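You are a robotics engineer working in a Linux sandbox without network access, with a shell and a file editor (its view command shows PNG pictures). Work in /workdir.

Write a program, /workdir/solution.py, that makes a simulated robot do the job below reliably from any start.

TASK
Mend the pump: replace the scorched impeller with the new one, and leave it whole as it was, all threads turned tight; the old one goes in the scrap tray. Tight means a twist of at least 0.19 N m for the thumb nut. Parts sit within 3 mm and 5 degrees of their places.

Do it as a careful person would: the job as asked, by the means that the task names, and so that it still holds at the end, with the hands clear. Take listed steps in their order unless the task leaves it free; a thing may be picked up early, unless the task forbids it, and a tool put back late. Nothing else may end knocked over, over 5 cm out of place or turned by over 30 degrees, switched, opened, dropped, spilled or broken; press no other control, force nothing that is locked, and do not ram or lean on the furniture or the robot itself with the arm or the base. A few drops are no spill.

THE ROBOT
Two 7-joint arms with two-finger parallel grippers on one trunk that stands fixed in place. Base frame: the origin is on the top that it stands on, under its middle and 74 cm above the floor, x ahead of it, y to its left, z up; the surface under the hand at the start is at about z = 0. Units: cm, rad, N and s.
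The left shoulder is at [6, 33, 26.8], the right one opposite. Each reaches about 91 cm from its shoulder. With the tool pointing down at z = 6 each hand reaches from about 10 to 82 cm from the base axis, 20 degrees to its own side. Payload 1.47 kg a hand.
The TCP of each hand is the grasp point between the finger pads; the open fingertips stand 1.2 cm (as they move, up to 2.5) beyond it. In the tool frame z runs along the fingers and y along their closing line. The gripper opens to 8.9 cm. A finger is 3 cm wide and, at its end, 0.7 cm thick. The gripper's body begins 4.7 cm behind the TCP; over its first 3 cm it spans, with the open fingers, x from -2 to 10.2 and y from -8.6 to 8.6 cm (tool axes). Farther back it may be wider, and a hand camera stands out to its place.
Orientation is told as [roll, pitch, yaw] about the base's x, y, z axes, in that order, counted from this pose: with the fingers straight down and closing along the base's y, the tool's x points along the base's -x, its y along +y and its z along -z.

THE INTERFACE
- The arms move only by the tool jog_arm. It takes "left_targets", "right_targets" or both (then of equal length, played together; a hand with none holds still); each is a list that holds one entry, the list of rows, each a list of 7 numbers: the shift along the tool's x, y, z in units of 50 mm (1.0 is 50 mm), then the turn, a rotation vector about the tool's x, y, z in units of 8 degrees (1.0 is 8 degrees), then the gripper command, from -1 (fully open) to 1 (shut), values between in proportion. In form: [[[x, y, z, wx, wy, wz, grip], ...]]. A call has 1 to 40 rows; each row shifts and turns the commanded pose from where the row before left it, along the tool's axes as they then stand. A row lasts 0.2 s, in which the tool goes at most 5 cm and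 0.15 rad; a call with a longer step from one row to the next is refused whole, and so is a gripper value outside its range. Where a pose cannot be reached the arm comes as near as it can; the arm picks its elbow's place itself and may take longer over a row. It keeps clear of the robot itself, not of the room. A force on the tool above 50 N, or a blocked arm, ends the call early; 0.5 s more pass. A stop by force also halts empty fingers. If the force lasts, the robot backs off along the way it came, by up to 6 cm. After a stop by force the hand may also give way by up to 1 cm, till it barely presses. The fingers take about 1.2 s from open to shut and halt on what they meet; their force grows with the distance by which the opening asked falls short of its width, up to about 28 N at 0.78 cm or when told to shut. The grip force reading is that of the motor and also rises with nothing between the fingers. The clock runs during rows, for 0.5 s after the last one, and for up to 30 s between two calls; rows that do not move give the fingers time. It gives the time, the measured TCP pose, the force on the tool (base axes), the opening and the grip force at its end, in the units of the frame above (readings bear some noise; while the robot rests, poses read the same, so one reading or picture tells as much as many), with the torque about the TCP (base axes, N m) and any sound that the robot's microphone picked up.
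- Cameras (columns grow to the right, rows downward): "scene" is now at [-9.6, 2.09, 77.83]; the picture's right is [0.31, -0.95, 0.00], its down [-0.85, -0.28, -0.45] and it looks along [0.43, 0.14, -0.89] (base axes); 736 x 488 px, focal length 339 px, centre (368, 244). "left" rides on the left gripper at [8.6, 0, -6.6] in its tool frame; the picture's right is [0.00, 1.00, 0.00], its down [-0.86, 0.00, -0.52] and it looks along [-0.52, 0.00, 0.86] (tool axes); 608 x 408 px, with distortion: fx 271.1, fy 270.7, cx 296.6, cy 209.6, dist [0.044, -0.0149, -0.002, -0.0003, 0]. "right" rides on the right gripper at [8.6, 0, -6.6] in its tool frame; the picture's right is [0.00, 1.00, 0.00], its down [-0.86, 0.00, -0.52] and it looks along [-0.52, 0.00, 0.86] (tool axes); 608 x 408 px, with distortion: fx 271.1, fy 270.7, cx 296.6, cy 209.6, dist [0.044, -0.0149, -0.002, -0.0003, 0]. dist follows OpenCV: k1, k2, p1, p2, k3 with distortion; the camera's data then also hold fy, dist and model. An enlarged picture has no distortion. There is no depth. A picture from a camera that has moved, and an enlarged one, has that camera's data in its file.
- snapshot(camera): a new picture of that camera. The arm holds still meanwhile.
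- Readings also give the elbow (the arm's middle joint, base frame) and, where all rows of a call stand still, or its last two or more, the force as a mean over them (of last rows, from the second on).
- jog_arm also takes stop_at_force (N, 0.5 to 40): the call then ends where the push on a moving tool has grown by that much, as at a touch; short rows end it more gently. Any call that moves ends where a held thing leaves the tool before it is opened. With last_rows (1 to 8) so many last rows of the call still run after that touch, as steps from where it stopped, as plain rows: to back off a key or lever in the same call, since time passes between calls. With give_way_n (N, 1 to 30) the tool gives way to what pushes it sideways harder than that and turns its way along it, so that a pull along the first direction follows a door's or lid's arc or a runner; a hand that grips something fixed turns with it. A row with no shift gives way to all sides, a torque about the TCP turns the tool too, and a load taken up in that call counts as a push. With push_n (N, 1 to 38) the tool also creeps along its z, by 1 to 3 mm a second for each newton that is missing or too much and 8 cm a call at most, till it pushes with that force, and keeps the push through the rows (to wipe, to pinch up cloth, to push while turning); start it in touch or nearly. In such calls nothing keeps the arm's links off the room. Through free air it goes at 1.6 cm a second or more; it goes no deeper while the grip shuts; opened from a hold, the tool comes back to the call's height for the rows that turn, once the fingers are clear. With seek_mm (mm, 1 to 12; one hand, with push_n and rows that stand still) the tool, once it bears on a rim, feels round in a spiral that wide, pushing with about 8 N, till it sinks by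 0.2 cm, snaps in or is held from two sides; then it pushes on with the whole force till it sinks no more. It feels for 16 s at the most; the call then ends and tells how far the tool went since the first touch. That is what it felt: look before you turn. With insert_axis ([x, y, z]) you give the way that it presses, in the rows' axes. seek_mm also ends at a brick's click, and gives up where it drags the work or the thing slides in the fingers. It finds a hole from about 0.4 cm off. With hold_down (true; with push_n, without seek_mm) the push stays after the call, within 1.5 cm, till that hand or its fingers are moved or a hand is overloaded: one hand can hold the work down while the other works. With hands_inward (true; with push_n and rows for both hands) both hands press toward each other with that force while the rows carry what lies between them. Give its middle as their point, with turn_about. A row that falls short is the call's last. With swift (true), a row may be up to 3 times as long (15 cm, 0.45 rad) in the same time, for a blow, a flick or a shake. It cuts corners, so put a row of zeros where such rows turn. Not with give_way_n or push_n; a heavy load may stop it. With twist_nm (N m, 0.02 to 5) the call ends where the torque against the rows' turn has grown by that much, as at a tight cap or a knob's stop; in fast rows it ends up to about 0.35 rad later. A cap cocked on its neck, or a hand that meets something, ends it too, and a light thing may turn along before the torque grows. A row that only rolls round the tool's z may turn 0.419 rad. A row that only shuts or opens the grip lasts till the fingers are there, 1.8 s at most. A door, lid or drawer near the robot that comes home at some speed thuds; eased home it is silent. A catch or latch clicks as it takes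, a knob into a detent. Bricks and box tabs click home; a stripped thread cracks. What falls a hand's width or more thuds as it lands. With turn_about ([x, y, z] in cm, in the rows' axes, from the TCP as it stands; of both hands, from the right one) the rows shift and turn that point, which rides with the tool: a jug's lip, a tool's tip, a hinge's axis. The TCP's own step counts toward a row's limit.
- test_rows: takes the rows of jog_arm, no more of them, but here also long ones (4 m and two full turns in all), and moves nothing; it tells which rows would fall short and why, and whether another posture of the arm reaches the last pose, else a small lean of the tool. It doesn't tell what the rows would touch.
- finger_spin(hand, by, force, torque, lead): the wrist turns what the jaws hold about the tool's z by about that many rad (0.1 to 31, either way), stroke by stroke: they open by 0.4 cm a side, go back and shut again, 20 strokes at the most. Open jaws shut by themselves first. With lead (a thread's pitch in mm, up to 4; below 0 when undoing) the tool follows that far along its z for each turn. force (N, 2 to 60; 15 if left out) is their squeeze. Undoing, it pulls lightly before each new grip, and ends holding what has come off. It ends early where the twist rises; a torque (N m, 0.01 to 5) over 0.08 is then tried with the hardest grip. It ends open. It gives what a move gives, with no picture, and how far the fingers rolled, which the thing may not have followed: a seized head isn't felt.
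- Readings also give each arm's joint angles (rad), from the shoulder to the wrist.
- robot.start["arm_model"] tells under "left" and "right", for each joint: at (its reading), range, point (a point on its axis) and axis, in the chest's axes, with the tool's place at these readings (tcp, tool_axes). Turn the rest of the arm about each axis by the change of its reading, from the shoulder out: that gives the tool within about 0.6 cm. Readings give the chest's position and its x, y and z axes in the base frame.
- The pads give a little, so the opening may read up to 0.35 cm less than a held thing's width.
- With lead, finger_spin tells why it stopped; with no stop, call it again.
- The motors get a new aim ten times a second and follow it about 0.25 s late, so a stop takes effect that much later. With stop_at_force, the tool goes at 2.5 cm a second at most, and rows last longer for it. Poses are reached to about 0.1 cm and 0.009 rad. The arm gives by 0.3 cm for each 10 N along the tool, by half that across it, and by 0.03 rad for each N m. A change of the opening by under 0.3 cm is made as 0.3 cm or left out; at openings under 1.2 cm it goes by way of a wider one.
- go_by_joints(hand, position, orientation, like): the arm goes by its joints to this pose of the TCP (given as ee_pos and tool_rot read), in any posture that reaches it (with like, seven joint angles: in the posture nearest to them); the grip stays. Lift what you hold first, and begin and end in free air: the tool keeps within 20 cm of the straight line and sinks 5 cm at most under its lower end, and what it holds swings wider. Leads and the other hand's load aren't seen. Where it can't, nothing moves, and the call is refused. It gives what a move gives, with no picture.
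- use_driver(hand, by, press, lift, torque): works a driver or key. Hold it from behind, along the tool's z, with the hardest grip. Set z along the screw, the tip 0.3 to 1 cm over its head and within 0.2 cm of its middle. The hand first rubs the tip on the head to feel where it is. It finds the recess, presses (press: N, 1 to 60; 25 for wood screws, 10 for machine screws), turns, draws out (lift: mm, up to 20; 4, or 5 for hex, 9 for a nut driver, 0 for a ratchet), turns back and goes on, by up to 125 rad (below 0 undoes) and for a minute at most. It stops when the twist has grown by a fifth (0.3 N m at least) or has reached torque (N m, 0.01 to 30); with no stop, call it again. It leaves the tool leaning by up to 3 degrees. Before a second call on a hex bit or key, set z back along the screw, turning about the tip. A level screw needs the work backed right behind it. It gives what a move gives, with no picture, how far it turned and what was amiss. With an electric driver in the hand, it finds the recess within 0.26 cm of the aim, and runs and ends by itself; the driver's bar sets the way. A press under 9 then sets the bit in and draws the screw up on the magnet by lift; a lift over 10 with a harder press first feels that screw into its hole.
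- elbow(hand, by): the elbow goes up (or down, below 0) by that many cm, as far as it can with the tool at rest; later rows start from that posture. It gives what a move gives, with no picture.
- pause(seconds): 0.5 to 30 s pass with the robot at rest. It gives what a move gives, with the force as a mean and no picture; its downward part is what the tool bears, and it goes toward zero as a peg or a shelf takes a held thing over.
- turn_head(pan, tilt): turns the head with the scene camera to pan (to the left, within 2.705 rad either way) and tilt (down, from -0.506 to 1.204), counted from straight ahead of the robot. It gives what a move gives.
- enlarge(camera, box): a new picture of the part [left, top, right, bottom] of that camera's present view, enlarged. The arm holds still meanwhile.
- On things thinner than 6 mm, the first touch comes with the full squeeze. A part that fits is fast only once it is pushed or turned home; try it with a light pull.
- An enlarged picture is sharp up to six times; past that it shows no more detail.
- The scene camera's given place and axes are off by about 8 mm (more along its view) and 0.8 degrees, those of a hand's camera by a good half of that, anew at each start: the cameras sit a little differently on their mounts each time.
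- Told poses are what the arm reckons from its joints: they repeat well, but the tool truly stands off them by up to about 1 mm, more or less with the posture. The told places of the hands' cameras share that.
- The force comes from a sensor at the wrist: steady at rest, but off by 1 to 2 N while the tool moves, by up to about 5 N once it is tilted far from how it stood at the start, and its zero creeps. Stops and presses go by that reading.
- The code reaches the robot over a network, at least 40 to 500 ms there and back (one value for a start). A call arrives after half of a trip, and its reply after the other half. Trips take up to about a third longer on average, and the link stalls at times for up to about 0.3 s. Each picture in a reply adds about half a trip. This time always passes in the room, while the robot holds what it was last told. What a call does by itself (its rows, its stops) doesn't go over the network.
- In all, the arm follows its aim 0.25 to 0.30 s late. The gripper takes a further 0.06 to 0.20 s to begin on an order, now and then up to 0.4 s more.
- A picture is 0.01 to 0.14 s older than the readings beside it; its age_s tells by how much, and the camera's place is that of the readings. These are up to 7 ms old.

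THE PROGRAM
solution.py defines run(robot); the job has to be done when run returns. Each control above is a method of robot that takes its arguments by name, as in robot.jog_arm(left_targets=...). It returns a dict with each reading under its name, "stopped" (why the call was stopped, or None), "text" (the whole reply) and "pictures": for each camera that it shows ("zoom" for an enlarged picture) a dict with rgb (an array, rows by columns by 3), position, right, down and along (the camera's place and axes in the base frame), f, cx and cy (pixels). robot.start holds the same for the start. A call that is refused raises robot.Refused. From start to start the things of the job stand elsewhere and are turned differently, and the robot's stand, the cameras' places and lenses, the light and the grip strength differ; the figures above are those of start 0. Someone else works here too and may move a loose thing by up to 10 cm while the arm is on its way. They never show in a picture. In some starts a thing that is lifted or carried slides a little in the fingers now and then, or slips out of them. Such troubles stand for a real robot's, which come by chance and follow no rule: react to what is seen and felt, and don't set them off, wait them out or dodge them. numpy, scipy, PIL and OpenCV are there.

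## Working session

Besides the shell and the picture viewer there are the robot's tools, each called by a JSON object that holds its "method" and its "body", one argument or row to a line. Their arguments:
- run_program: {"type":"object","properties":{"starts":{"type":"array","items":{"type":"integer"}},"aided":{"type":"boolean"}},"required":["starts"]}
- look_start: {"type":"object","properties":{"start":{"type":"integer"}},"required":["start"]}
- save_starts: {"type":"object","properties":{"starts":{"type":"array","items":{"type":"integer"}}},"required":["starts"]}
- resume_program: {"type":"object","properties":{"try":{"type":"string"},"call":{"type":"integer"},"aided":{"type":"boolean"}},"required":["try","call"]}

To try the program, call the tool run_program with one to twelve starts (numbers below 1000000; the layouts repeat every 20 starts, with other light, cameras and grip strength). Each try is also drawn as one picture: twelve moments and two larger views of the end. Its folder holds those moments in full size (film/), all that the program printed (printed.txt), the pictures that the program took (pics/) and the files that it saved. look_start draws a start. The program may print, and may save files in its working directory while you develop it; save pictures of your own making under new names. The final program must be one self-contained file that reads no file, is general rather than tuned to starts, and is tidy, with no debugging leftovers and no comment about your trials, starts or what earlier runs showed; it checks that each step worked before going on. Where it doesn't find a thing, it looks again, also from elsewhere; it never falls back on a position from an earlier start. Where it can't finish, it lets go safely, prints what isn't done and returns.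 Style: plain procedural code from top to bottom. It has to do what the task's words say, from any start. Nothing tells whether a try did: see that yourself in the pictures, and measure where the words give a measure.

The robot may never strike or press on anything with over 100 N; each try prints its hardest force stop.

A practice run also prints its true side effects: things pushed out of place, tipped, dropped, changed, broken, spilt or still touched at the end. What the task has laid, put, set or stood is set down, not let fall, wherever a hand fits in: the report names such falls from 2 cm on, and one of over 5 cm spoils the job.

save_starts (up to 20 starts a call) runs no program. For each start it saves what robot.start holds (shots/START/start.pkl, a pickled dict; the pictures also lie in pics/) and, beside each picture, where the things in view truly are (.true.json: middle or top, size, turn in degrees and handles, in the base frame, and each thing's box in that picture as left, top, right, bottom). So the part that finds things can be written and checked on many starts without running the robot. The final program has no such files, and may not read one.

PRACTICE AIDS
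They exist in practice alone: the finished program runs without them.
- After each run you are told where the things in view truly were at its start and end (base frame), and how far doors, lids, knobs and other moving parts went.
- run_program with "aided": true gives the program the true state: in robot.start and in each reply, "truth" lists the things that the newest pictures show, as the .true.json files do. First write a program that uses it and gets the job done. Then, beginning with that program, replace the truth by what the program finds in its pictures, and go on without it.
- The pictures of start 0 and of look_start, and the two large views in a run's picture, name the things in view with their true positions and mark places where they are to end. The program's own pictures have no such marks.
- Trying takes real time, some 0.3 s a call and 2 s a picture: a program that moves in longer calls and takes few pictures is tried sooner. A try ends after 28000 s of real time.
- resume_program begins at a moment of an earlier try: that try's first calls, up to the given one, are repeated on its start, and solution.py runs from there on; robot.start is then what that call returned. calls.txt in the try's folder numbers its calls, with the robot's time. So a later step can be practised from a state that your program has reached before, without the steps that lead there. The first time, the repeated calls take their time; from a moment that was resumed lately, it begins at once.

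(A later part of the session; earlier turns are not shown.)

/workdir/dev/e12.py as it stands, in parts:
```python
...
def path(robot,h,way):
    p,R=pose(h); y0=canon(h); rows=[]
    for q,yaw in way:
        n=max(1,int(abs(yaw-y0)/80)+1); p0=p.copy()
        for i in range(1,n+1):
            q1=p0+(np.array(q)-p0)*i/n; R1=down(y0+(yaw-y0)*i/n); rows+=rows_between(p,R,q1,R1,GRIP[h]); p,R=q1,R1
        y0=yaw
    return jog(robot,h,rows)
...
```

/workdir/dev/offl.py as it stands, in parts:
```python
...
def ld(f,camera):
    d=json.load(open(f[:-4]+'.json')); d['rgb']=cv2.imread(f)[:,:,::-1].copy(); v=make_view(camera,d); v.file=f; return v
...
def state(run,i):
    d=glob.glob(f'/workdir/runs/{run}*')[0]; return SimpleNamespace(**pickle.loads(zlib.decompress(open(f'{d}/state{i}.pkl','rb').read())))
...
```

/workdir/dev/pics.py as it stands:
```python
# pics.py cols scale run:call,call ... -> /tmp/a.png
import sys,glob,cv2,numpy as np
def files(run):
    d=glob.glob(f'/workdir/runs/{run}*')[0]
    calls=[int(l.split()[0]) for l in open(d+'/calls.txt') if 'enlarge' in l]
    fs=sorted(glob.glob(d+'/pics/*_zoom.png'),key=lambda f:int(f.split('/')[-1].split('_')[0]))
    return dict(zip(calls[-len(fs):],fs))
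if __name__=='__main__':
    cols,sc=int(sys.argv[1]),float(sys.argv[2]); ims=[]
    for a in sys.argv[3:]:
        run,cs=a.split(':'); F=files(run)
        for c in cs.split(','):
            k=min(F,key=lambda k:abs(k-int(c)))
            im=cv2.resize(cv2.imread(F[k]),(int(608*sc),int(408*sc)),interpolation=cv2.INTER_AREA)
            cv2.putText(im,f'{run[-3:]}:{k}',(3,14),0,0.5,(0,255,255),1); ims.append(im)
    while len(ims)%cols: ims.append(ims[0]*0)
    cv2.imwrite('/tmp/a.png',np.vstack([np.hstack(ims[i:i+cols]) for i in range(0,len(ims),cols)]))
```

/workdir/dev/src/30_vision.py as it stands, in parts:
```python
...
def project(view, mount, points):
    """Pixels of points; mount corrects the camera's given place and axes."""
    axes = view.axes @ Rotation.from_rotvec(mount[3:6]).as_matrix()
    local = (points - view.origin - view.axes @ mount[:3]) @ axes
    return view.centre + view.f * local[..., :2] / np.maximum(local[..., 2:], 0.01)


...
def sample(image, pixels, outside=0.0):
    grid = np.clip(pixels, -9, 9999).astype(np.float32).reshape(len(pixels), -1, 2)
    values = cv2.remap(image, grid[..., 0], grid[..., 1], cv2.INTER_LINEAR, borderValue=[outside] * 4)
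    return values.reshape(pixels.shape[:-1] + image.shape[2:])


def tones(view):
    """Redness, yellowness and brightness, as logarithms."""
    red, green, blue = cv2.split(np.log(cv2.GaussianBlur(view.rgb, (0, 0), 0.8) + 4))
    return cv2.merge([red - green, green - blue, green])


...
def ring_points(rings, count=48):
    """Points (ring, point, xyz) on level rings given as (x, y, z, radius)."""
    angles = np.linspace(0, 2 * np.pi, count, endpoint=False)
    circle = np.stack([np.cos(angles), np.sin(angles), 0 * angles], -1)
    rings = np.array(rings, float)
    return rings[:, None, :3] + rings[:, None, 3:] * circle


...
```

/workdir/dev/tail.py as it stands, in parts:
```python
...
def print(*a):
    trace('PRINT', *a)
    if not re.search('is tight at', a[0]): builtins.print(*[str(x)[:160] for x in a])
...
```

{"method": "run_program", "body": {
  "starts": [400,403,404,406,408,409,410,411]
}}

```text
start 400: the program ran to its end; ended at 777 s after 477 calls; force stops 0; side effects: wp worn was dropped, not set down; picture: runs/043_start400/film.png
truly, at the start (base frame, cm): new impeller middle [24.5, 10.9, 1.8], turned -118.0 degrees; pump cover middle [19.6, 2.6, 11.4], turned -90.0 degrees; thumb nut middle [23.7, 3.0, 11.3], turned -90.0 degrees; thumb nut middle [16.3, 7.7, 11.3], turned -90.0 degrees; thumb nut middle [15.5, -1.3, 11.3], turned -90.0 degrees; scrap top [25.6, 27.5, 0.4], turned -99.0 degrees; pump leaflet middle [51.0, 6.3, 13.3], turned -81.0 degrees; scrap tray middle [25.6, 27.5, 1.3], turned -99.0 degrees; copper elbow middle [36.5, 50.0, 1.4], turned 130.0 degrees; masking tape middle [56.0, 42.0, 1.3], turned -65.0 degrees
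truly, at the end (base frame, cm): new impeller middle [25.2, 11.0, 1.8], turned -122.0 degrees; thrust bush middle [33.7, 0.2, 0.5], turned -35.0 degrees; pump cover middle [25.7, -16.1, 2.4], turned -118.0 degrees; thumb nut middle [33.0, -7.0, 1.7], turned 7.0 degrees; thumb nut middle [9.5, 14.0, 1.7], turned -102.0 degrees; thumb nut middle [31.2, -26.0, 1.7], turned -58.0 degrees; scrap top [25.6, 27.5, 0.4], turned -99.0 degrees; tool box lid middle [55.4, -46.0, 16.7], turned to -0.0 degrees (shut 0.0, open 105.0); tool box middle [55.5, -46.0, 6.2], turned -88.0 degrees; chiller plate middle [25.5, -51.4, 1.5], turned 0.0 degrees
truly, parts that move: tool box lid turns from 0 (shut) to 105 (open) degrees: -0 at the start, -0 to -0 on the way, -0 at the end
The first thumb nut has slipped out of the hand.
The second thumb nut has slipped out of the hand.
The old impeller has slipped out of the hand.
The old impeller has slipped out of the hand.
Stopped: the old impeller was not found. Not done: lay the old impeller in the scrap tray; fit the new impeller; fit the thrust bush; fit the cover; run the fir

start 403: the program ran to its end; ended at 1111 s after 645 calls; force stops 1, the hardest at 50 N; side effects: none; picture: runs/043_start403/film.png
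truly, at the start (base frame, cm): new impeller middle [12.8, -3.8, 1.8], turned -109.0 degrees; thrust bush middle [28.5, 8.0, 10.8], turned -90.0 degrees; pump cover middle [29.6, 7.6, 11.4], turned -90.0 degrees; thumb nut middle [33.7, 8.0, 11.3], turned -90.0 degrees; thumb nut middle [26.3, 12.7, 11.3], turned -90.0 degrees; thumb nut middle [25.5, 3.7, 11.3], turned -90.0 degrees; scorched impeller middle [28.5, 8.0, 8.4], turned -90.0 degrees; scrap top [20.7, 33.6, 0.4], turned -105.0 degrees; pump leaflet middle [54.4, 4.0, 13.3], turned -95.0 degrees; copper elbow middle [46.5, 55.0, 1.4], turned 130.0 degrees
truly, at the end (base frame, cm): new impeller middle [20.7, 2.8, 2.1], turned 16.0 degrees; thrust bush middle [42.5, -5.5, 0.5], turned -70.0 degrees; pump cover middle [11.5, -6.7, 3.4], turned 82.0 degrees; thumb nut middle [11.1, 9.5, 1.7], turned 170.0 degrees; thumb nut middle [33.7, -23.5, 1.7], turned -16.0 degrees; thumb nut middle [34.1, 26.6, 1.7], turned -8.0 degrees; scorched impeller middle [28.5, 8.0, 8.4], turned -90.0 degrees; scrap top [20.7, 33.6, 0.4], turned -105.0 degrees; tool box lid middle [65.4, -41.0, 16.7], turned to -0.0 degrees (shut 0.0, open 105.0); chiller plate middle [35.5, -46.4, 1.5], turned 0.0 degrees; tool box middle [65.5, -41.0, 6.2], turned -88.0 degrees; chiller plate middle [35.5, -54.6, 1.5], turned 0.0 degrees
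truly, parts that move: tool box lid turns from 0 (shut) to 105 (open) degrees: -0 at the start, -0 to -0 on the way, -0 at the end
The thrust bush has slipped out of the hand.
The new impeller has slipped out of the hand.
The thrust bush has slipped out of the hand.
Stopped: no hand can get at the thrust bush. Not done: take off the thrust bush; lay the old impeller in the scrap tray; fit the new impeller; fit the thrust bu

start 404: the program ran to its end; ended at 640 s after 434 calls; force stops 0; side effects: none; picture: runs/043_start404/film.png
truly, at the start (base frame, cm): new impeller middle [23.8, 3.8, 1.8], turned 110.0 degrees; pump cover middle [24.6, 22.6, 11.4], turned -90.0 degrees; thumb nut middle [28.7, 23.0, 11.3], turned -90.0 degrees; thumb nut middle [21.3, 27.7, 11.3], turned -90.0 degrees; thumb nut middle [20.5, 18.7, 11.3], turned -90.0 degrees; pump leaflet middle [48.8, 25.9, 13.3], turned -84.0 degrees; copper elbow middle [41.5, 70.0, 1.4], turned 130.0 degrees; scrap tray middle [22.1, 46.8, 1.3], turned -115.0 degrees; tool box lid middle [60.4, -26.0, 16.7], turned to -0.0 degrees (shut 0.0, open 105.0); masking tape middle [61.0, 62.0, 1.3], turned -65.0 degrees
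truly, at the end (base frame, cm): new impeller middle [23.8, 3.8, 1.8], turned 110.0 degrees; thrust bush middle [23.5, 23.0, 10.8], turned -89.0 degrees; pump cover middle [28.6, 11.1, 2.7], turned 128.0 degrees; thumb nut middle [35.7, 0.5, 1.2], turned 175.0 degrees; thumb nut middle [15.8, -6.0, 1.7], turned -100.0 degrees; thumb nut middle [15.9, 5.5, 1.7], turned 163.0 degrees; scorched impeller middle [23.5, 23.0, 8.4], turned -90.0 degrees; tool box lid middle [60.4, -26.0, 16.7], turned to -0.0 degrees (shut 0.0, open 105.0); chiller plate middle [30.5, -31.4, 1.5], turned 0.0 degrees; chiller plate middle [30.5, -39.6, 1.5], turned 0.0 degrees; tool box middle [60.5, -26.0, 6.2], turned -88.0 degrees; plate rest middle [30.5, -43.7, 0.6], turned -90.0 degrees
truly, parts that move: tool box lid turns from 0 (shut) to 105 (open) degrees: -0 at the start, -0 to -0 on the way, -0 at the end
The first thumb nut has slipped out of the hand.
The first thumb nut has slipped out of the hand.
The cover has slipped out of the hand.
Stopped: no hand can get at the cover. Not done: take off the cover; take off the thrust bush; lay the old impeller in the scrap tray; fit the new impeller; fit

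start 406: the program ran to its end; ended at 1621 s after 886 calls; force stops 0; side effects: none; picture: runs/043_start406/film.png
truly, at the start (base frame, cm): new impeller middle [16.3, -11.7, 1.8], turned -115.0 degrees; pump cover middle [24.6, 2.5, 11.4], turned -90.0 degrees; thumb nut middle [28.7, 3.0, 11.3], turned -90.0 degrees; thumb nut middle [21.3, 7.7, 11.3], turned -90.0 degrees; thumb nut middle [20.5, -1.3, 11.3], turned -90.0 degrees; scrap top [19.0, 17.6, 0.4], turned -8.0 degrees; pump leaflet middle [55.3, 5.9, 13.3], turned -107.0 degrees; scrap tray middle [19.0, 17.6, 1.3], turned -8.0 degrees; copper elbow middle [41.5, 50.0, 1.4], turned 130.0 degrees
truly, at the end (base frame, cm): pump cover middle [24.6, 2.5, 11.4], turned -89.0 degrees; thumb nut middle [28.7, 3.0, 11.3], turned 131.0 degrees; thumb nut middle [21.3, 7.7, 11.3], turned -81.0 degrees; thumb nut middle [20.5, -1.3, 11.3], turned 108.0 degrees; scorched impeller middle [19.0, 17.6, 2.2], turned -43.0 degrees; scrap top [19.0, 17.6, 0.4], turned -8.0 degrees; tool box lid middle [60.4, -46.0, 16.7], turned to -0.0 degrees (shut 0.0, open 105.0); tool box middle [60.5, -46.0, 6.2], turned -88.0 degrees; chiller plate middle [30.5, -51.4, 1.5], turned 0.0 degrees
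truly, parts that move: tool box lid turns from 0 (shut) to 105 (open) degrees: -0 at the start, -0 to -0 on the way, -0 at the end
The first thumb nut has slipped out of the hand.
The cover has slipped out of the hand.
The thrust bush has slipped out of the hand.
The thrust bush has slipped out of the hand.
The thrust bush has slipped out of the hand.
The old impeller has slipped out of the hand.
The first thumb nut has slipped out of the hand.
The first thumb nut has slipped out of the hand.
The second thumb nut has slipped out of the hand.
The third thumb nut has slipped out of the hand.
The pump is mended and the old impeller lies in the scrap tray.

start 408: the program ran to its end; ended at 629 s after 372 calls; force stops 0; side effects: wp worn was dropped, not set down; wp cover was dropped, not set down; picture: runs/043_start408/film.png
truly, at the start (base frame, cm): new impeller middle [22.1, -0.4, 1.8], turned 117.0 degrees; pump cover middle [24.6, 12.5, 11.4], turned -90.0 degrees; thumb nut middle [28.7, 13.0, 11.3], turned -90.0 degrees; thumb nut middle [21.3, 17.7, 11.3], turned -90.0 degrees; thumb nut middle [20.5, 8.7, 11.3], turned -90.0 degrees; scrap top [28.7, 29.5, 0.4], turned -159.0 degrees; pump leaflet middle [52.9, 16.9, 13.3], turned -104.0 degrees; copper elbow middle [41.5, 60.0, 1.4], turned 130.0 degrees; scrap tray middle [28.7, 29.5, 1.3], turned -159.0 degrees; masking tape middle [61.0, 52.0, 1.3], turned -65.0 degrees
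truly, at the end (base frame, cm): new impeller middle [22.1, -0.4, 1.8], turned 117.0 degrees; thrust bush middle [30.9, -4.8, 0.5], turned 56.0 degrees; pump cover middle [5.0, 15.0, 2.4], turned 106.0 degrees; thumb nut middle [31.3, -27.1, 1.7], turned -59.0 degrees; thumb nut middle [15.6, -6.2, 1.7], turned 10.0 degrees; thumb nut middle [20.2, -11.0, 1.7], turned -75.0 degrees; scorched impeller middle [32.0, 30.7, 2.5], turned -39.0 degrees; scrap top [28.8, 29.6, 0.4], turned -159.0 degrees; tool box lid middle [60.4, -36.0, 16.7], turned to -0.0 degrees (shut 0.0, open 105.0); tool box middle [60.5, -36.0, 6.2], turned -88.0 degrees; chiller plate middle [30.5, -41.4, 1.5], turned 0.0 degrees; chiller plate middle [30.5, -49.6, 1.5], turned 0.0 degrees; plate rest middle [30.5, -53.7, 0.6], turned -90.0 degrees
truly, parts that move: tool box lid turns from 0 (shut) to 105 (open) degrees: -0 at the start, -0 to -0 on the way, -0 at the end
The cover has slipped out of the hand.
The cover has slipped out of the hand.
The old impeller has slipped out of the hand.
The old impeller has slipped out of the hand.
Stopped: no hand can get at the old impeller. Not done: lay the old impeller in the scrap tray; fit the new impeller; fit the thrust bush; fit the cover; run th

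start 409: the program ran to its end; ended at 977 s after 695 calls; force stops 0; side effects: wp worn was dropped, not set down; picture: runs/043_start409/film.png
truly, at the start (base frame, cm): new impeller middle [36.7, -4.7, 1.8], turned 89.0 degrees; thrust bush middle [28.5, 8.0, 10.8], turned -90.0 degrees; pump cover middle [29.6, 7.5, 11.4], turned -90.0 degrees; thumb nut middle [33.7, 8.0, 11.3], turned -90.0 degrees; thumb nut middle [26.3, 12.7, 11.3], turned -90.0 degrees; thumb nut middle [25.5, 3.7, 11.3], turned -90.0 degrees; scorched impeller middle [28.5, 8.0, 8.4], turned -90.0 degrees; scrap top [33.3, 43.9, 0.4], turned -96.0 degrees; scrap tray middle [33.3, 43.9, 1.3], turned -96.0 degrees; pump leaflet middle [54.1, 12.3, 13.3], turned -91.0 degrees; copper elbow middle [46.5, 55.0, 1.4], turned 130.0 degrees; masking tape middle [66.0, 47.0, 1.3], turned -65.0 degrees
truly, at the end (base frame, cm): 
truly, parts that move: tool box lid turns from 0 (shut) to 105 (open) degrees: -0 at the start, -0 to -0 on the way, -0 at the end
The first thumb nut has slipped out of the hand.
The old impeller has slipped out of the hand.
The old impeller has slipped out of the hand.
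The old impeller has slipped out of the hand.
The old impeller has slipped out of the hand.
The old impeller has slipped out of the hand.
The old impeller has slipped out of the hand.
Stopped: the part keeps slipping out of the hand. Not done: lay the old impeller in the scrap tray; fit the new impeller; fit the thrust bush; fit the cover; ru

start 410: the program ran to its end; ended at 1567 s after 745 calls; force stops 0; side effects: none; picture: runs/043_start410/film.png
truly, at the start (base frame, cm): new impeller middle [21.2, 1.6, 1.8], turned -164.0 degrees; pump cover middle [24.6, 12.5, 11.4], turned -90.0 degrees; thumb nut middle [28.7, 13.0, 11.3], turned -90.0 degrees; thumb nut middle [21.3, 17.7, 11.3], turned -90.0 degrees; thumb nut middle [20.5, 8.7, 11.3], turned -90.0 degrees; scrap top [25.1, 47.3, 0.4], turned -125.0 degrees; pump leaflet middle [49.1, 11.1, 13.3], turned -101.0 degrees; scrap tray middle [25.1, 47.3, 1.3], turned -125.0 degrees; copper elbow middle [41.5, 60.0, 1.4], turned 130.0 degrees
truly, at the end (base frame, cm): new impeller middle [21.2, 1.6, 1.8], turned -165.0 degrees; pump cover middle [24.4, -14.7, 2.4], turned -110.0 degrees; thumb nut middle [31.2, -26.3, 1.7], turned 169.0 degrees; thumb nut middle [35.5, -20.1, 1.7], turned 84.0 degrees; thumb nut middle [32.8, 27.1, 1.7], turned -21.0 degrees; scorched impeller middle [23.5, 13.0, 8.4], turned -90.0 degrees; scrap top [25.1, 47.3, 0.4], turned -125.0 degrees; tool box lid middle [60.4, -36.0, 16.7], turned to -0.0 degrees (shut 0.0, open 105.0); tool box middle [60.5, -36.0, 6.2], turned -88.0 degrees; chiller plate middle [30.5, -41.4, 1.5], turned 0.0 degrees; chiller plate middle [30.5, -49.6, 1.5], turned 0.0 degrees; plate rest middle [30.5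, -53.7, 0.6], turned -90.0 degrees
truly, parts that move: tool box lid turns from 0 (shut) to 105 (open) degrees: -0 at the start, -0 to -0 on the way, -0 at the end
The thrust bush has slipped out of the hand.
The thrust bush has slipped out of the hand.
Stopped: the thrust bush could not be picked up. Not done: take off the thrust bush; lay the old impeller in the scrap tray; fit the new impeller; fit the thrus

start 411: the program ran to its end; ended at 738 s after 518 calls; force stops 1, the hardest at 50 N; side effects: none; picture: runs/043_start411/film.png
truly, at the start (base frame, cm): new impeller middle [33.7, 2.8, 1.8], turned 134.0 degrees; pump cover middle [19.6, 7.6, 11.4], turned -90.0 degrees; thumb nut middle [23.7, 8.0, 11.3], turned -90.0 degrees; thumb nut middle [16.3, 12.7, 11.3], turned -90.0 degrees; thumb nut middle [15.5, 3.7, 11.3], turned -90.0 degrees; scrap top [29.7, 38.4, 0.4], turned -88.0 degrees; pump leaflet middle [51.9, 12.0, 13.3], turned -91.0 degrees; scrap tray middle [29.7, 38.4, 1.3], turned -88.0 degrees; copper elbow middle [36.5, 55.0, 1.4], turned 130.0 degrees; masking tape middle [56.0, 47.0, 1.3], turned -65.0 degrees
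truly, at the end (base frame, cm): new impeller middle [33.7, 2.8, 1.8], turned 134.0 degrees; thrust bush middle [24.8, 2.7, 0.8], turned 98.0 degrees; pump cover middle [35.0, 16.2, 2.4], turned -20.0 degrees; thumb nut middle [24.7, -10.9, 1.7], turned -33.0 degrees; thumb nut middle [30.0, 23.3, 1.7], turned -14.0 degrees; thumb nut middle [16.7, -9.1, 1.7], turned -112.0 degrees; scorched impeller middle [18.5, 8.0, 8.4], turned -90.0 degrees; scrap top [29.7, 38.4, 0.4], turned -88.0 degrees; tool box lid middle [55.4, -41.0, 16.7], turned to -0.0 degrees (shut 0.0, open 105.0); tool box middle [55.5, -41.0, 6.2], turned -88.0 degrees; chiller plate middle [25.5, -46.4, 1.5], turned 0.0 degrees
truly, parts that move: tool box lid turns from 0 (shut) to 105 (open) degrees: -0 at the start, -0 to -0 on the way, -0 at the end
The third thumb nut has slipped out of the hand.
The cover has slipped out of the hand.
The cover has slipped out of the hand.
The thrust bush has slipped out of the hand.
Stopped: the thrust bush could not be picked up. Not done: take off the thrust bush; lay the old impeller in the scrap tray; fit the new impeller; fit the thrus
```

```bash
cd /workdir; cat > dev/T <<'E'
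#!/bin/sh
# log after the last slip
/workdir/dev/L $1 ${3:-125} | tac | sed '/SLIP/q' | tac | grep -v ' down \[\|shape 0.78\|has slipped' | head -${2:-14}
E
chmod +x dev/T; for s in 400 404 408 411; do echo "### $s"; dev/T 043_start$s 13; done; grep -h 'passed its limit' runs/043_start411/log.txt | cut -c1-90
```

```text
### 400
[368 597s] SLIP at [27.86 38.21 18.17] width 6.12
[374 601s] sight old impeller [28.61 36.47 0.89 -0. ] 0.03 0.0
[379 604s] sight old impeller [36.58 50.38 -1.45 0. ] 0.31 0.86
[384 606s] sight old impeller [36.59 50.39 -1.57 -0. ] 0.41 0.86
[388 610s] sight old impeller [ 1.92 62.32 -1.72 0. ] 0.16 0.35
[399 636s] sight old impeller [36.38 50.09 -0.83 0. ] 0.41 0.86
[408 650s] sight old impeller [36.29 49.93 -0.49 -0. ] 0.47 0.86
[412 653s] sight old impeller [29.35 59.8 0.84 0. ] 0.04 0.0
[423 681s] sight old impeller [36.18 50.06 -0.98 -0. ] 0.38 0.89
[427 685s] sight old impeller [14.43 59.94 0.89 -0. ] 0.06 0.0
[436 700s] sight old impeller [36.24 49.81 -0.03 0. ] 0.42 0.86
[443 711s] sight old impeller [36.68 50.76 -0.64 0. ] 0.4 0.76
[450 722s] sight old impeller [36.54 50.48 -1.77 0. ] 0.39 0.86
### 404
[392 593s] SLIP at [31.37 11. 18.4 ] width 4.09
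[398 596s] sight cover [ 29.44 9.99 0. -176.05] 0.16 0.57
[398 596s] overturned cover [ 26.92 10.6 4.92 188.9 79.55 125.51] 0.35
[398 596s] raised cover [27.78 10.31 2.77 0. 18.01 19.92] 0.5
[403 604s] sight cover [28.11 10.97 0. 62.6 ] 0.27 0.82
[403 604s] overturned cover [ 26.66 10.79 4.45 85.96 57.65 125. ] 0.84
[403 604s] FOUND cover bench [26.66 10.79 0. ] 138
[403 604s] ===== 4 take off the cover tests 53
[407 610s] sight cover [ 28.17 11.23 0. -54.33] 0.29 0.82
[407 610s] overturned cover [ 26.7 10.76 4.45 85.89 57.78 124.9 ] 0.85
[411 617s] sight second nut [15.9 5.56 0. -0. ] 0.75 1.0
[415 620s] sight third nut [29.87 8.17 -0. 0. ] 0.15 0.0
[420 622s] sight third nut [36.01 0.01 -0. -0. ] 0.25 0.26
### 408
[354 602s] SLIP at [28.32 27.28 18.17] width 6.15
[360 606s] sight old impeller [29.87 29.16 1.44 -0. ] 0.38 0.31
[365 610s] sight old impeller [33.21 28.34 1.1 -0. ] 0.47 0.4
[365 610s] FOUND old impeller bench [31.75 31.1 0.4 ] 73
[365 610s] ===== 6 lay the old impeller in the scrap tray tests 79
[369 613s] sight old impeller [31.72 31.5 -0.53 -0. ] 0.44 0.74
[369 613s] PRINT Stopped: no hand can get at the old impeller. Not done: lay the old impeller in the scrap tray; fit the new 
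### 411
[405 646s] SLIP at [29.28 -3.89 16.05] width 2.96
[411 650s] sight thrust bush [28.81 -1.63 -0. 0. ] 0.02 0.0
[416 653s] sight thrust bush [23.19 2.59 0. 0. ] 0.51 0.83
[420 656s] sight thrust bush [34.35 2.81 0. -0. ] 0.84 0.32
[420 656s] FOUND thrust bush bench [34.35 2.81 0. ] 0
[420 656s] ===== 5 take off the thrust bush tests 87
[424 658s] sight thrust bush [34.57 2.81 0. 0. ] 0.88 0.33
[427 662s] approach right 366.41 0 0 2.3
[428 662s] sight thrust bush [35.45 2.88 0. 0. ] 0.49 0.39
[432 665s] sight thrust bush [34.55 2.66 -0. -0. ] 0.86 0.33
[435 668s] approach right 366.32 0 0 2.42
[436 668s] sight thrust bush [35.47 2.94 -0. -0. ] 0.51 0.4
[440 671s] sight thrust bush [34.56 2.68 -0. -0. ] 0.9 0.33
[369 586s] STOP stopped in row 8 (left hand): the force on the tool passed its limit at 50
```

```bash
cd /workdir; for s in 403 409 410; do echo "### $s"; dev/L 043_start$s 125 | grep -v ' down \[\|shape 0.78\|has slipped\|sight\|TEXT heard' | tail -n 17; done; dev/L 043_start411 200 | grep -B3 -A2 'passed its'; python dev/pics.py 4 0.62 043_start400:374,378 043_start404:407 043_start408:369 043_start411:416,420 043_start403:640 043_start410:740
```

```text
### 403
[340 608s] SLIP at [14.68 -3.82 18.1 ] width 6.15
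[351 617s] FOUND new impeller bench [20.41 3.07 -0. ] 180
[351 617s] ===== 5 take off the thrust bush tests 70
[402 696s] approach left 102.67 0 0 1.01
[414 730s] approach right 98.02 0 0 0.56
[466 807s] approach left 102.66 0 0 1.02
[477 841s] approach right 98.04 0 0 0.55
[529 916s] approach left 102.67 0 0 1.02
[540 948s] approach right 98.04 0 0 0.55
[556 984s] approach left -14.93 0 0 0.61
[560 992s] grip thrust bush None 1.77
[570 1007s] STOP stopped in row 2 (left hand): the force on the tool passed its limit at 50 N (the readings are from after th
[576 1018s] INJECT thrust bush
[576 1018s] SLIP at [14.16 -8.49 16.05] width 3.0
[595 1035s] FOUND thrust bush bench [12.19 -7.58 0. ] 90
[595 1035s] ===== 5 take off the thrust bush tests 123
[643 1102s] PRINT Stopped: no hand can get at the thrust bush. Not done: take off the thrust bush; lay the old impeller in th
### 409
[604 850s] SLIP at [32.6 55.24 18.17] width 6.21
[619 860s] FOUND old impeller bench [41.38 66.63 0. ] 180
[619 860s] ===== 6 lay the old impeller in the scrap tray tests 194
[628 885s] approach left 268.57 48 180 1.11
[631 891s] grip old impeller None 4.44
[649 910s] STOP stopped in row 25 (left hand): the held thing left the tool; the commanded pose is now the measured one
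[649 910s] SLIP at [44.16 21.61 30.71] width 2.87
[660 920s] FOUND old impeller bench [27.86 33. 0. ] 180
[660 920s] ===== 6 lay the old impeller in the scrap tray tests 212
[667 928s] approach left 90.04 0 180 2.03
[670 934s] grip old impeller None 4.99
[678 941s] STOP stopped in row 5 (left hand): the held thing left the tool; the commanded pose is now the measured one
[678 941s] SLIP at [28.08 33.96 18.16] width 3.45
[684 946s] shape 0.97 (180, 0, array([24.65, 34.22, 0. ]))
[691 968s] TEXT right hand out of reach, approached as far as the arm can: row 27 (row 27: the arm is stretched; short by 1.8
[693 968s] FOUND old impeller bench [25. 33.88 0. ] 180
[693 968s] PRINT Stopped: the part keeps slipping out of the hand. Not done: lay the old impeller in the scrap tray; fit the 
### 410
[547 968s] TEXT left hand out of reach, approached as far as the arm can: row 11 (row 11: joint 1, 3 at its end (1 is at the 
[558 1001s] shape 0.86 (90, 10, array([ 23.79, -14.05, 0. ]))
[558 1001s] FOUND thrust bush bench [ 23.79 -14.05 0. ] 90
[558 1001s] ===== 5 take off the thrust bush tests 112
[577 1050s] approach left 209.74 0 0 0.71
[592 1094s] approach left 209.71 0 0 0.71
[606 1140s] approach left 29.72 0 0 0.71
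[621 1187s] approach left 209.72 0 0 0.71
[636 1232s] approach left 209.71 0 0 0.71
[651 1278s] approach left 209.74 0 0 0.71
[666 1324s] approach left 209.72 0 0 0.71
[681 1370s] approach left 209.73 0 0 0.71
[696 1414s] approach left 209.72 0 0 0.71
[711 1458s] approach left 209.72 0 0 0.71
[726 1504s] approach left 209.74 0 0 0.71
[741 1549s] approach left 209.73 0 0 0.71
[742 1549s] PRINT Stopped: the thrust bush could not be picked up. Not done: take off the thrust bush; lay the old impeller i
[363 562s] sight cover [ 30. -16.99 0. 111.68] 0.14 0.0
[363 562s] overturned cover [ 27.05 -20.76 3.97 7.12 3.36 125.42] 0.23
[363 562s] raised cover [ 29.03 -15.96 7.59 -0. -3.95 9.56] 0.21
[369 586s] STOP stopped in row 8 (left hand): the force on the tool passed its limit at 50 N (the readings are from after the stop); the commanded pose is now the measured one
[375 600s] sight cover [ 22.76 -25.19 -0. -39.95] 0.77 0.6
[379 605s] approach right 250.0 0 0 4.19
```

View /tmp/a.png

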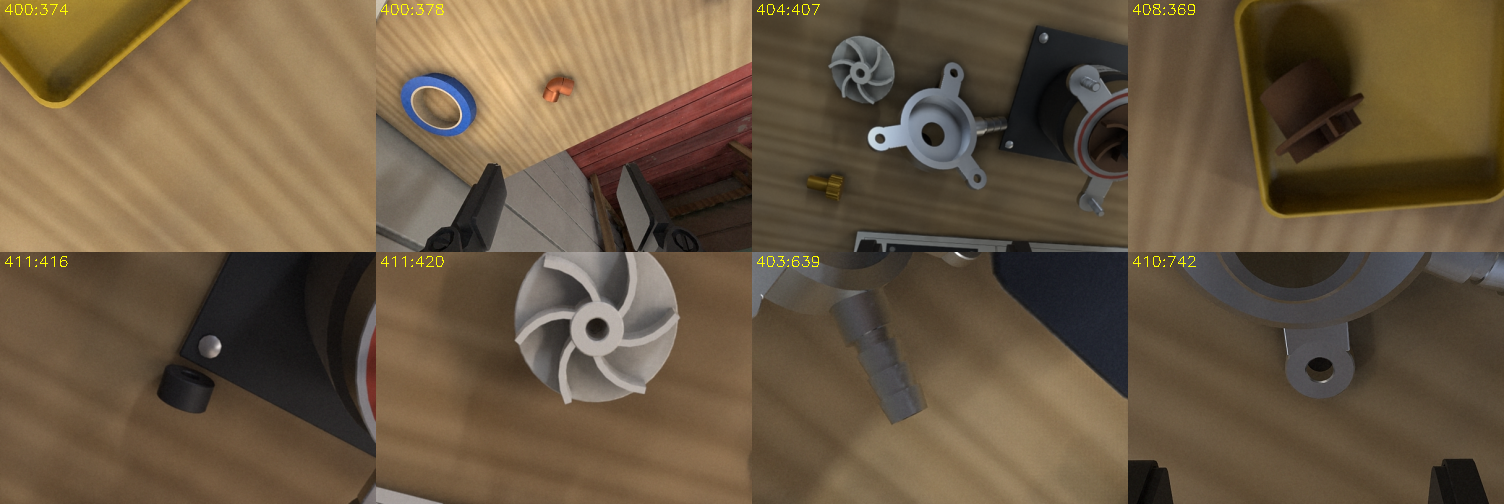

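```bash
cd /workdir; dev/T 043_start404 30 | tail -n 12 | cut -c1-100; sed -n '364,370p' runs/043_start411/calls.txt | tr '\n' ';'; echo; sed -n '560,571p' runs/043_start403/calls.txt | tr '\n' ';'; dev/L 043_start403 110 | grep -A8 '^\[560'; cat > /tmp/t.py <<'E'
exec(open('/workdir/dev/offl.py').read())
import re
for d in sorted(glob.glob('/workdir/runs/039_*')+glob.glob('/workdir/runs/043_*')):
    run=d.split('/')[-1]
    fs=sorted(glob.glob(d+'/state[0-9]*.pkl'),key=lambda f:__import__('os').path.getsize(f))
    job=state(run,fs[-1].split('state')[-1][:-4]); out=[]; F=files(run)
    for l in open(d+'/log.txt'):
        m=re.match(r'\[(\d+) .*sight thrust bush  ?\[ *(\S+) +(\S+) +(\S+) .*\] (\S+) (\S+)',l)
        if not m or float(m[5])<0.62 or int(m[1]) not in F: continue
        v=ld(F[int(m[1])],'right'); p=np.array([float(m[k]) for k in (2,3,4)])
        pts=ring_points([(*p[:2],p[2]+1.02,r) for r in (0.5,0.63,0.75)],24)
        s=sample(tones(v),project(v,job.mount['right'],pts),np.nan)-job.wood['right']
        out.append(f"{'P' if p[2]>5 else ''}({p[0]:.0f},{p[1]:.0f}){np.nanmedian(s[...,2]):.1f}")
    print(run[-3:],' '.join(list(dict.fromkeys(out))[:9]))
E
python /tmp/t.py
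```

```text
[403 604s] ===== 4 take off the cover tests 53
[407 610s] sight cover [ 28.17 11.23 0. -54.33] 0.29 0.82
[407 610s] overturned cover [ 26.7 10.76 4.45 85.89 57.78 124.9 ] 0.85
[411 617s] sight second nut [15.9 5.56 0. -0. ] 0.75 1.0
[415 620s] sight third nut [29.87 8.17 -0. 0. ] 0.15 0.0
[420 622s] sight third nut [36.01 0.01 -0. -0. ] 0.25 0.26
[420 622s] shape 0.9 (90, 265, array([35.8 , 1.56, 0. ]))
[424 625s] sight cover [ 28.15 11.01 0. 178.62] 0.28 0.82
[424 625s] overturned cover [ 26.68 10.74 4.46 85.78 57.88 124.88] 0.85
[428 632s] sight second nut [15.92 5.58 0. -0. ] 0.71 1.0
[432 635s] sight new impeller [23.76 3.83 0. -0. ] 0.95 1.0
[432 635s] PRINT Stopped: no hand can get at the cover. Not done: take off the cover; take off the t
364 567.7 s enlarge;365 573.7 s jog_arm;366 574.7 s go_by_joints;367 574.9 s test_rows;368 583.6 s jog_arm;369 585.8 s jog_arm;370 594.5 s jog_arm;
560 991.9 s jog_arm;561 993.9 s jog_arm;562 995.0 s jog_arm;563 995.5 s enlarge;564 997.0 s test_rows;565 999.6 s jog_arm;566 1001.0 s jog_arm;567 1002.4 s jog_arm;568 1003.0 s test_rows;569 1004.9 s jog_arm;570 1006.7 s jog_arm;571 1007.4 s test_rows;[560 992s] grip thrust bush None 1.77
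[570 1007s] STOP stopped in row 2 (left hand): the force on the tool passed its limit at 50 N (the readings ar
[576 1018s] INJECT thrust bush
[576 1018s] SLIP at [14.16 -8.49 16.05] width 3.0
[576 1018s] PRINT The thrust bush has slipped out of the hand.
[582 1022s] sight thrust bush [15.4 -8.2 0.59 0. ] 0.1 0.0
[582 1022s] shape 0.78 None
[587 1027s] sight thrust bush [ 8.57 -1.95 -0.64 0. ] 0.45 0.08
[587 1027s] shape 0.78 None
201 P(23,8)-0.8 (14,-8)-0.8 (14,-8)-0.7
304 P(23,23)-0.7 (32,8)-0.8 (32,8)-0.7 P(24,23)-0.9
500 P(18,3)-0.6 (33,11)-0.9 (33,11)-0.8 P(18,3)-0.7
501 P(24,8)-0.8 (14,-8)-1.0 (14,-8)-0.8 (14,-8)-1.1 P(24,8)-0.7
503 P(28,8)-1.0 (11,9)-0.9 (11,9)-0.7 (11,9)-1.0 P(28,8)-0.7
504 P(23,23)-0.5 (31,7)-0.8 (31,7)-0.7 P(23,23)-0.7
505 P(23,23)-1.0 (34,10)-0.9 (34,10)-0.8 P(23,23)-0.8
509 P(29,8)-0.8 (43,-19)-1.1 (43,-19)-0.9
513 P(19,8)-0.9 (19,-10)-0.8 (19,-10)-0.7 (10,-6)-0.9 (10,-6)-1.1 P(19,8)-0.6
518 P(28,18)-0.8 (19,-5)-0.8 (19,-5)-0.6 P(28,18)-0.7
400 P(18,3)-1.0 (34,0)-0.8
403 P(28,8)-0.8 (27,-6)-0.3 (27,-6)0.5 (27,-6)0.1 (23,-14)0.1 (32,-13)0.0 (12,-3)0.3 (27,-6)0.3 (26,-6)-0.0
404 
406 P(24,3)-0.6 (7,15)-0.6 (7,15)-0.9 (21,20)-0.7 (21,20)-0.8 (21,20)-0.9 (38,12)-0.8 (38,12)-0.7 (38,12)-0.9
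408 P(24,13)-0.8 (31,-5)-1.0
409 P(28,8)-0.8 (38,-18)-1.0
410 P(23,13)-0.9 (23,-9)0.0 (23,-9)0.1 (23,-8)-0.1 (23,-8)0.1 (23,-8)-0.0 (23,-8)0.2 (23,-8)0.0 (23,-9)-0.3
411 P(19,8)-0.8 (34,3)0.6 (35,3)0.6 (35,3)0.7 (35,3)0.5
```

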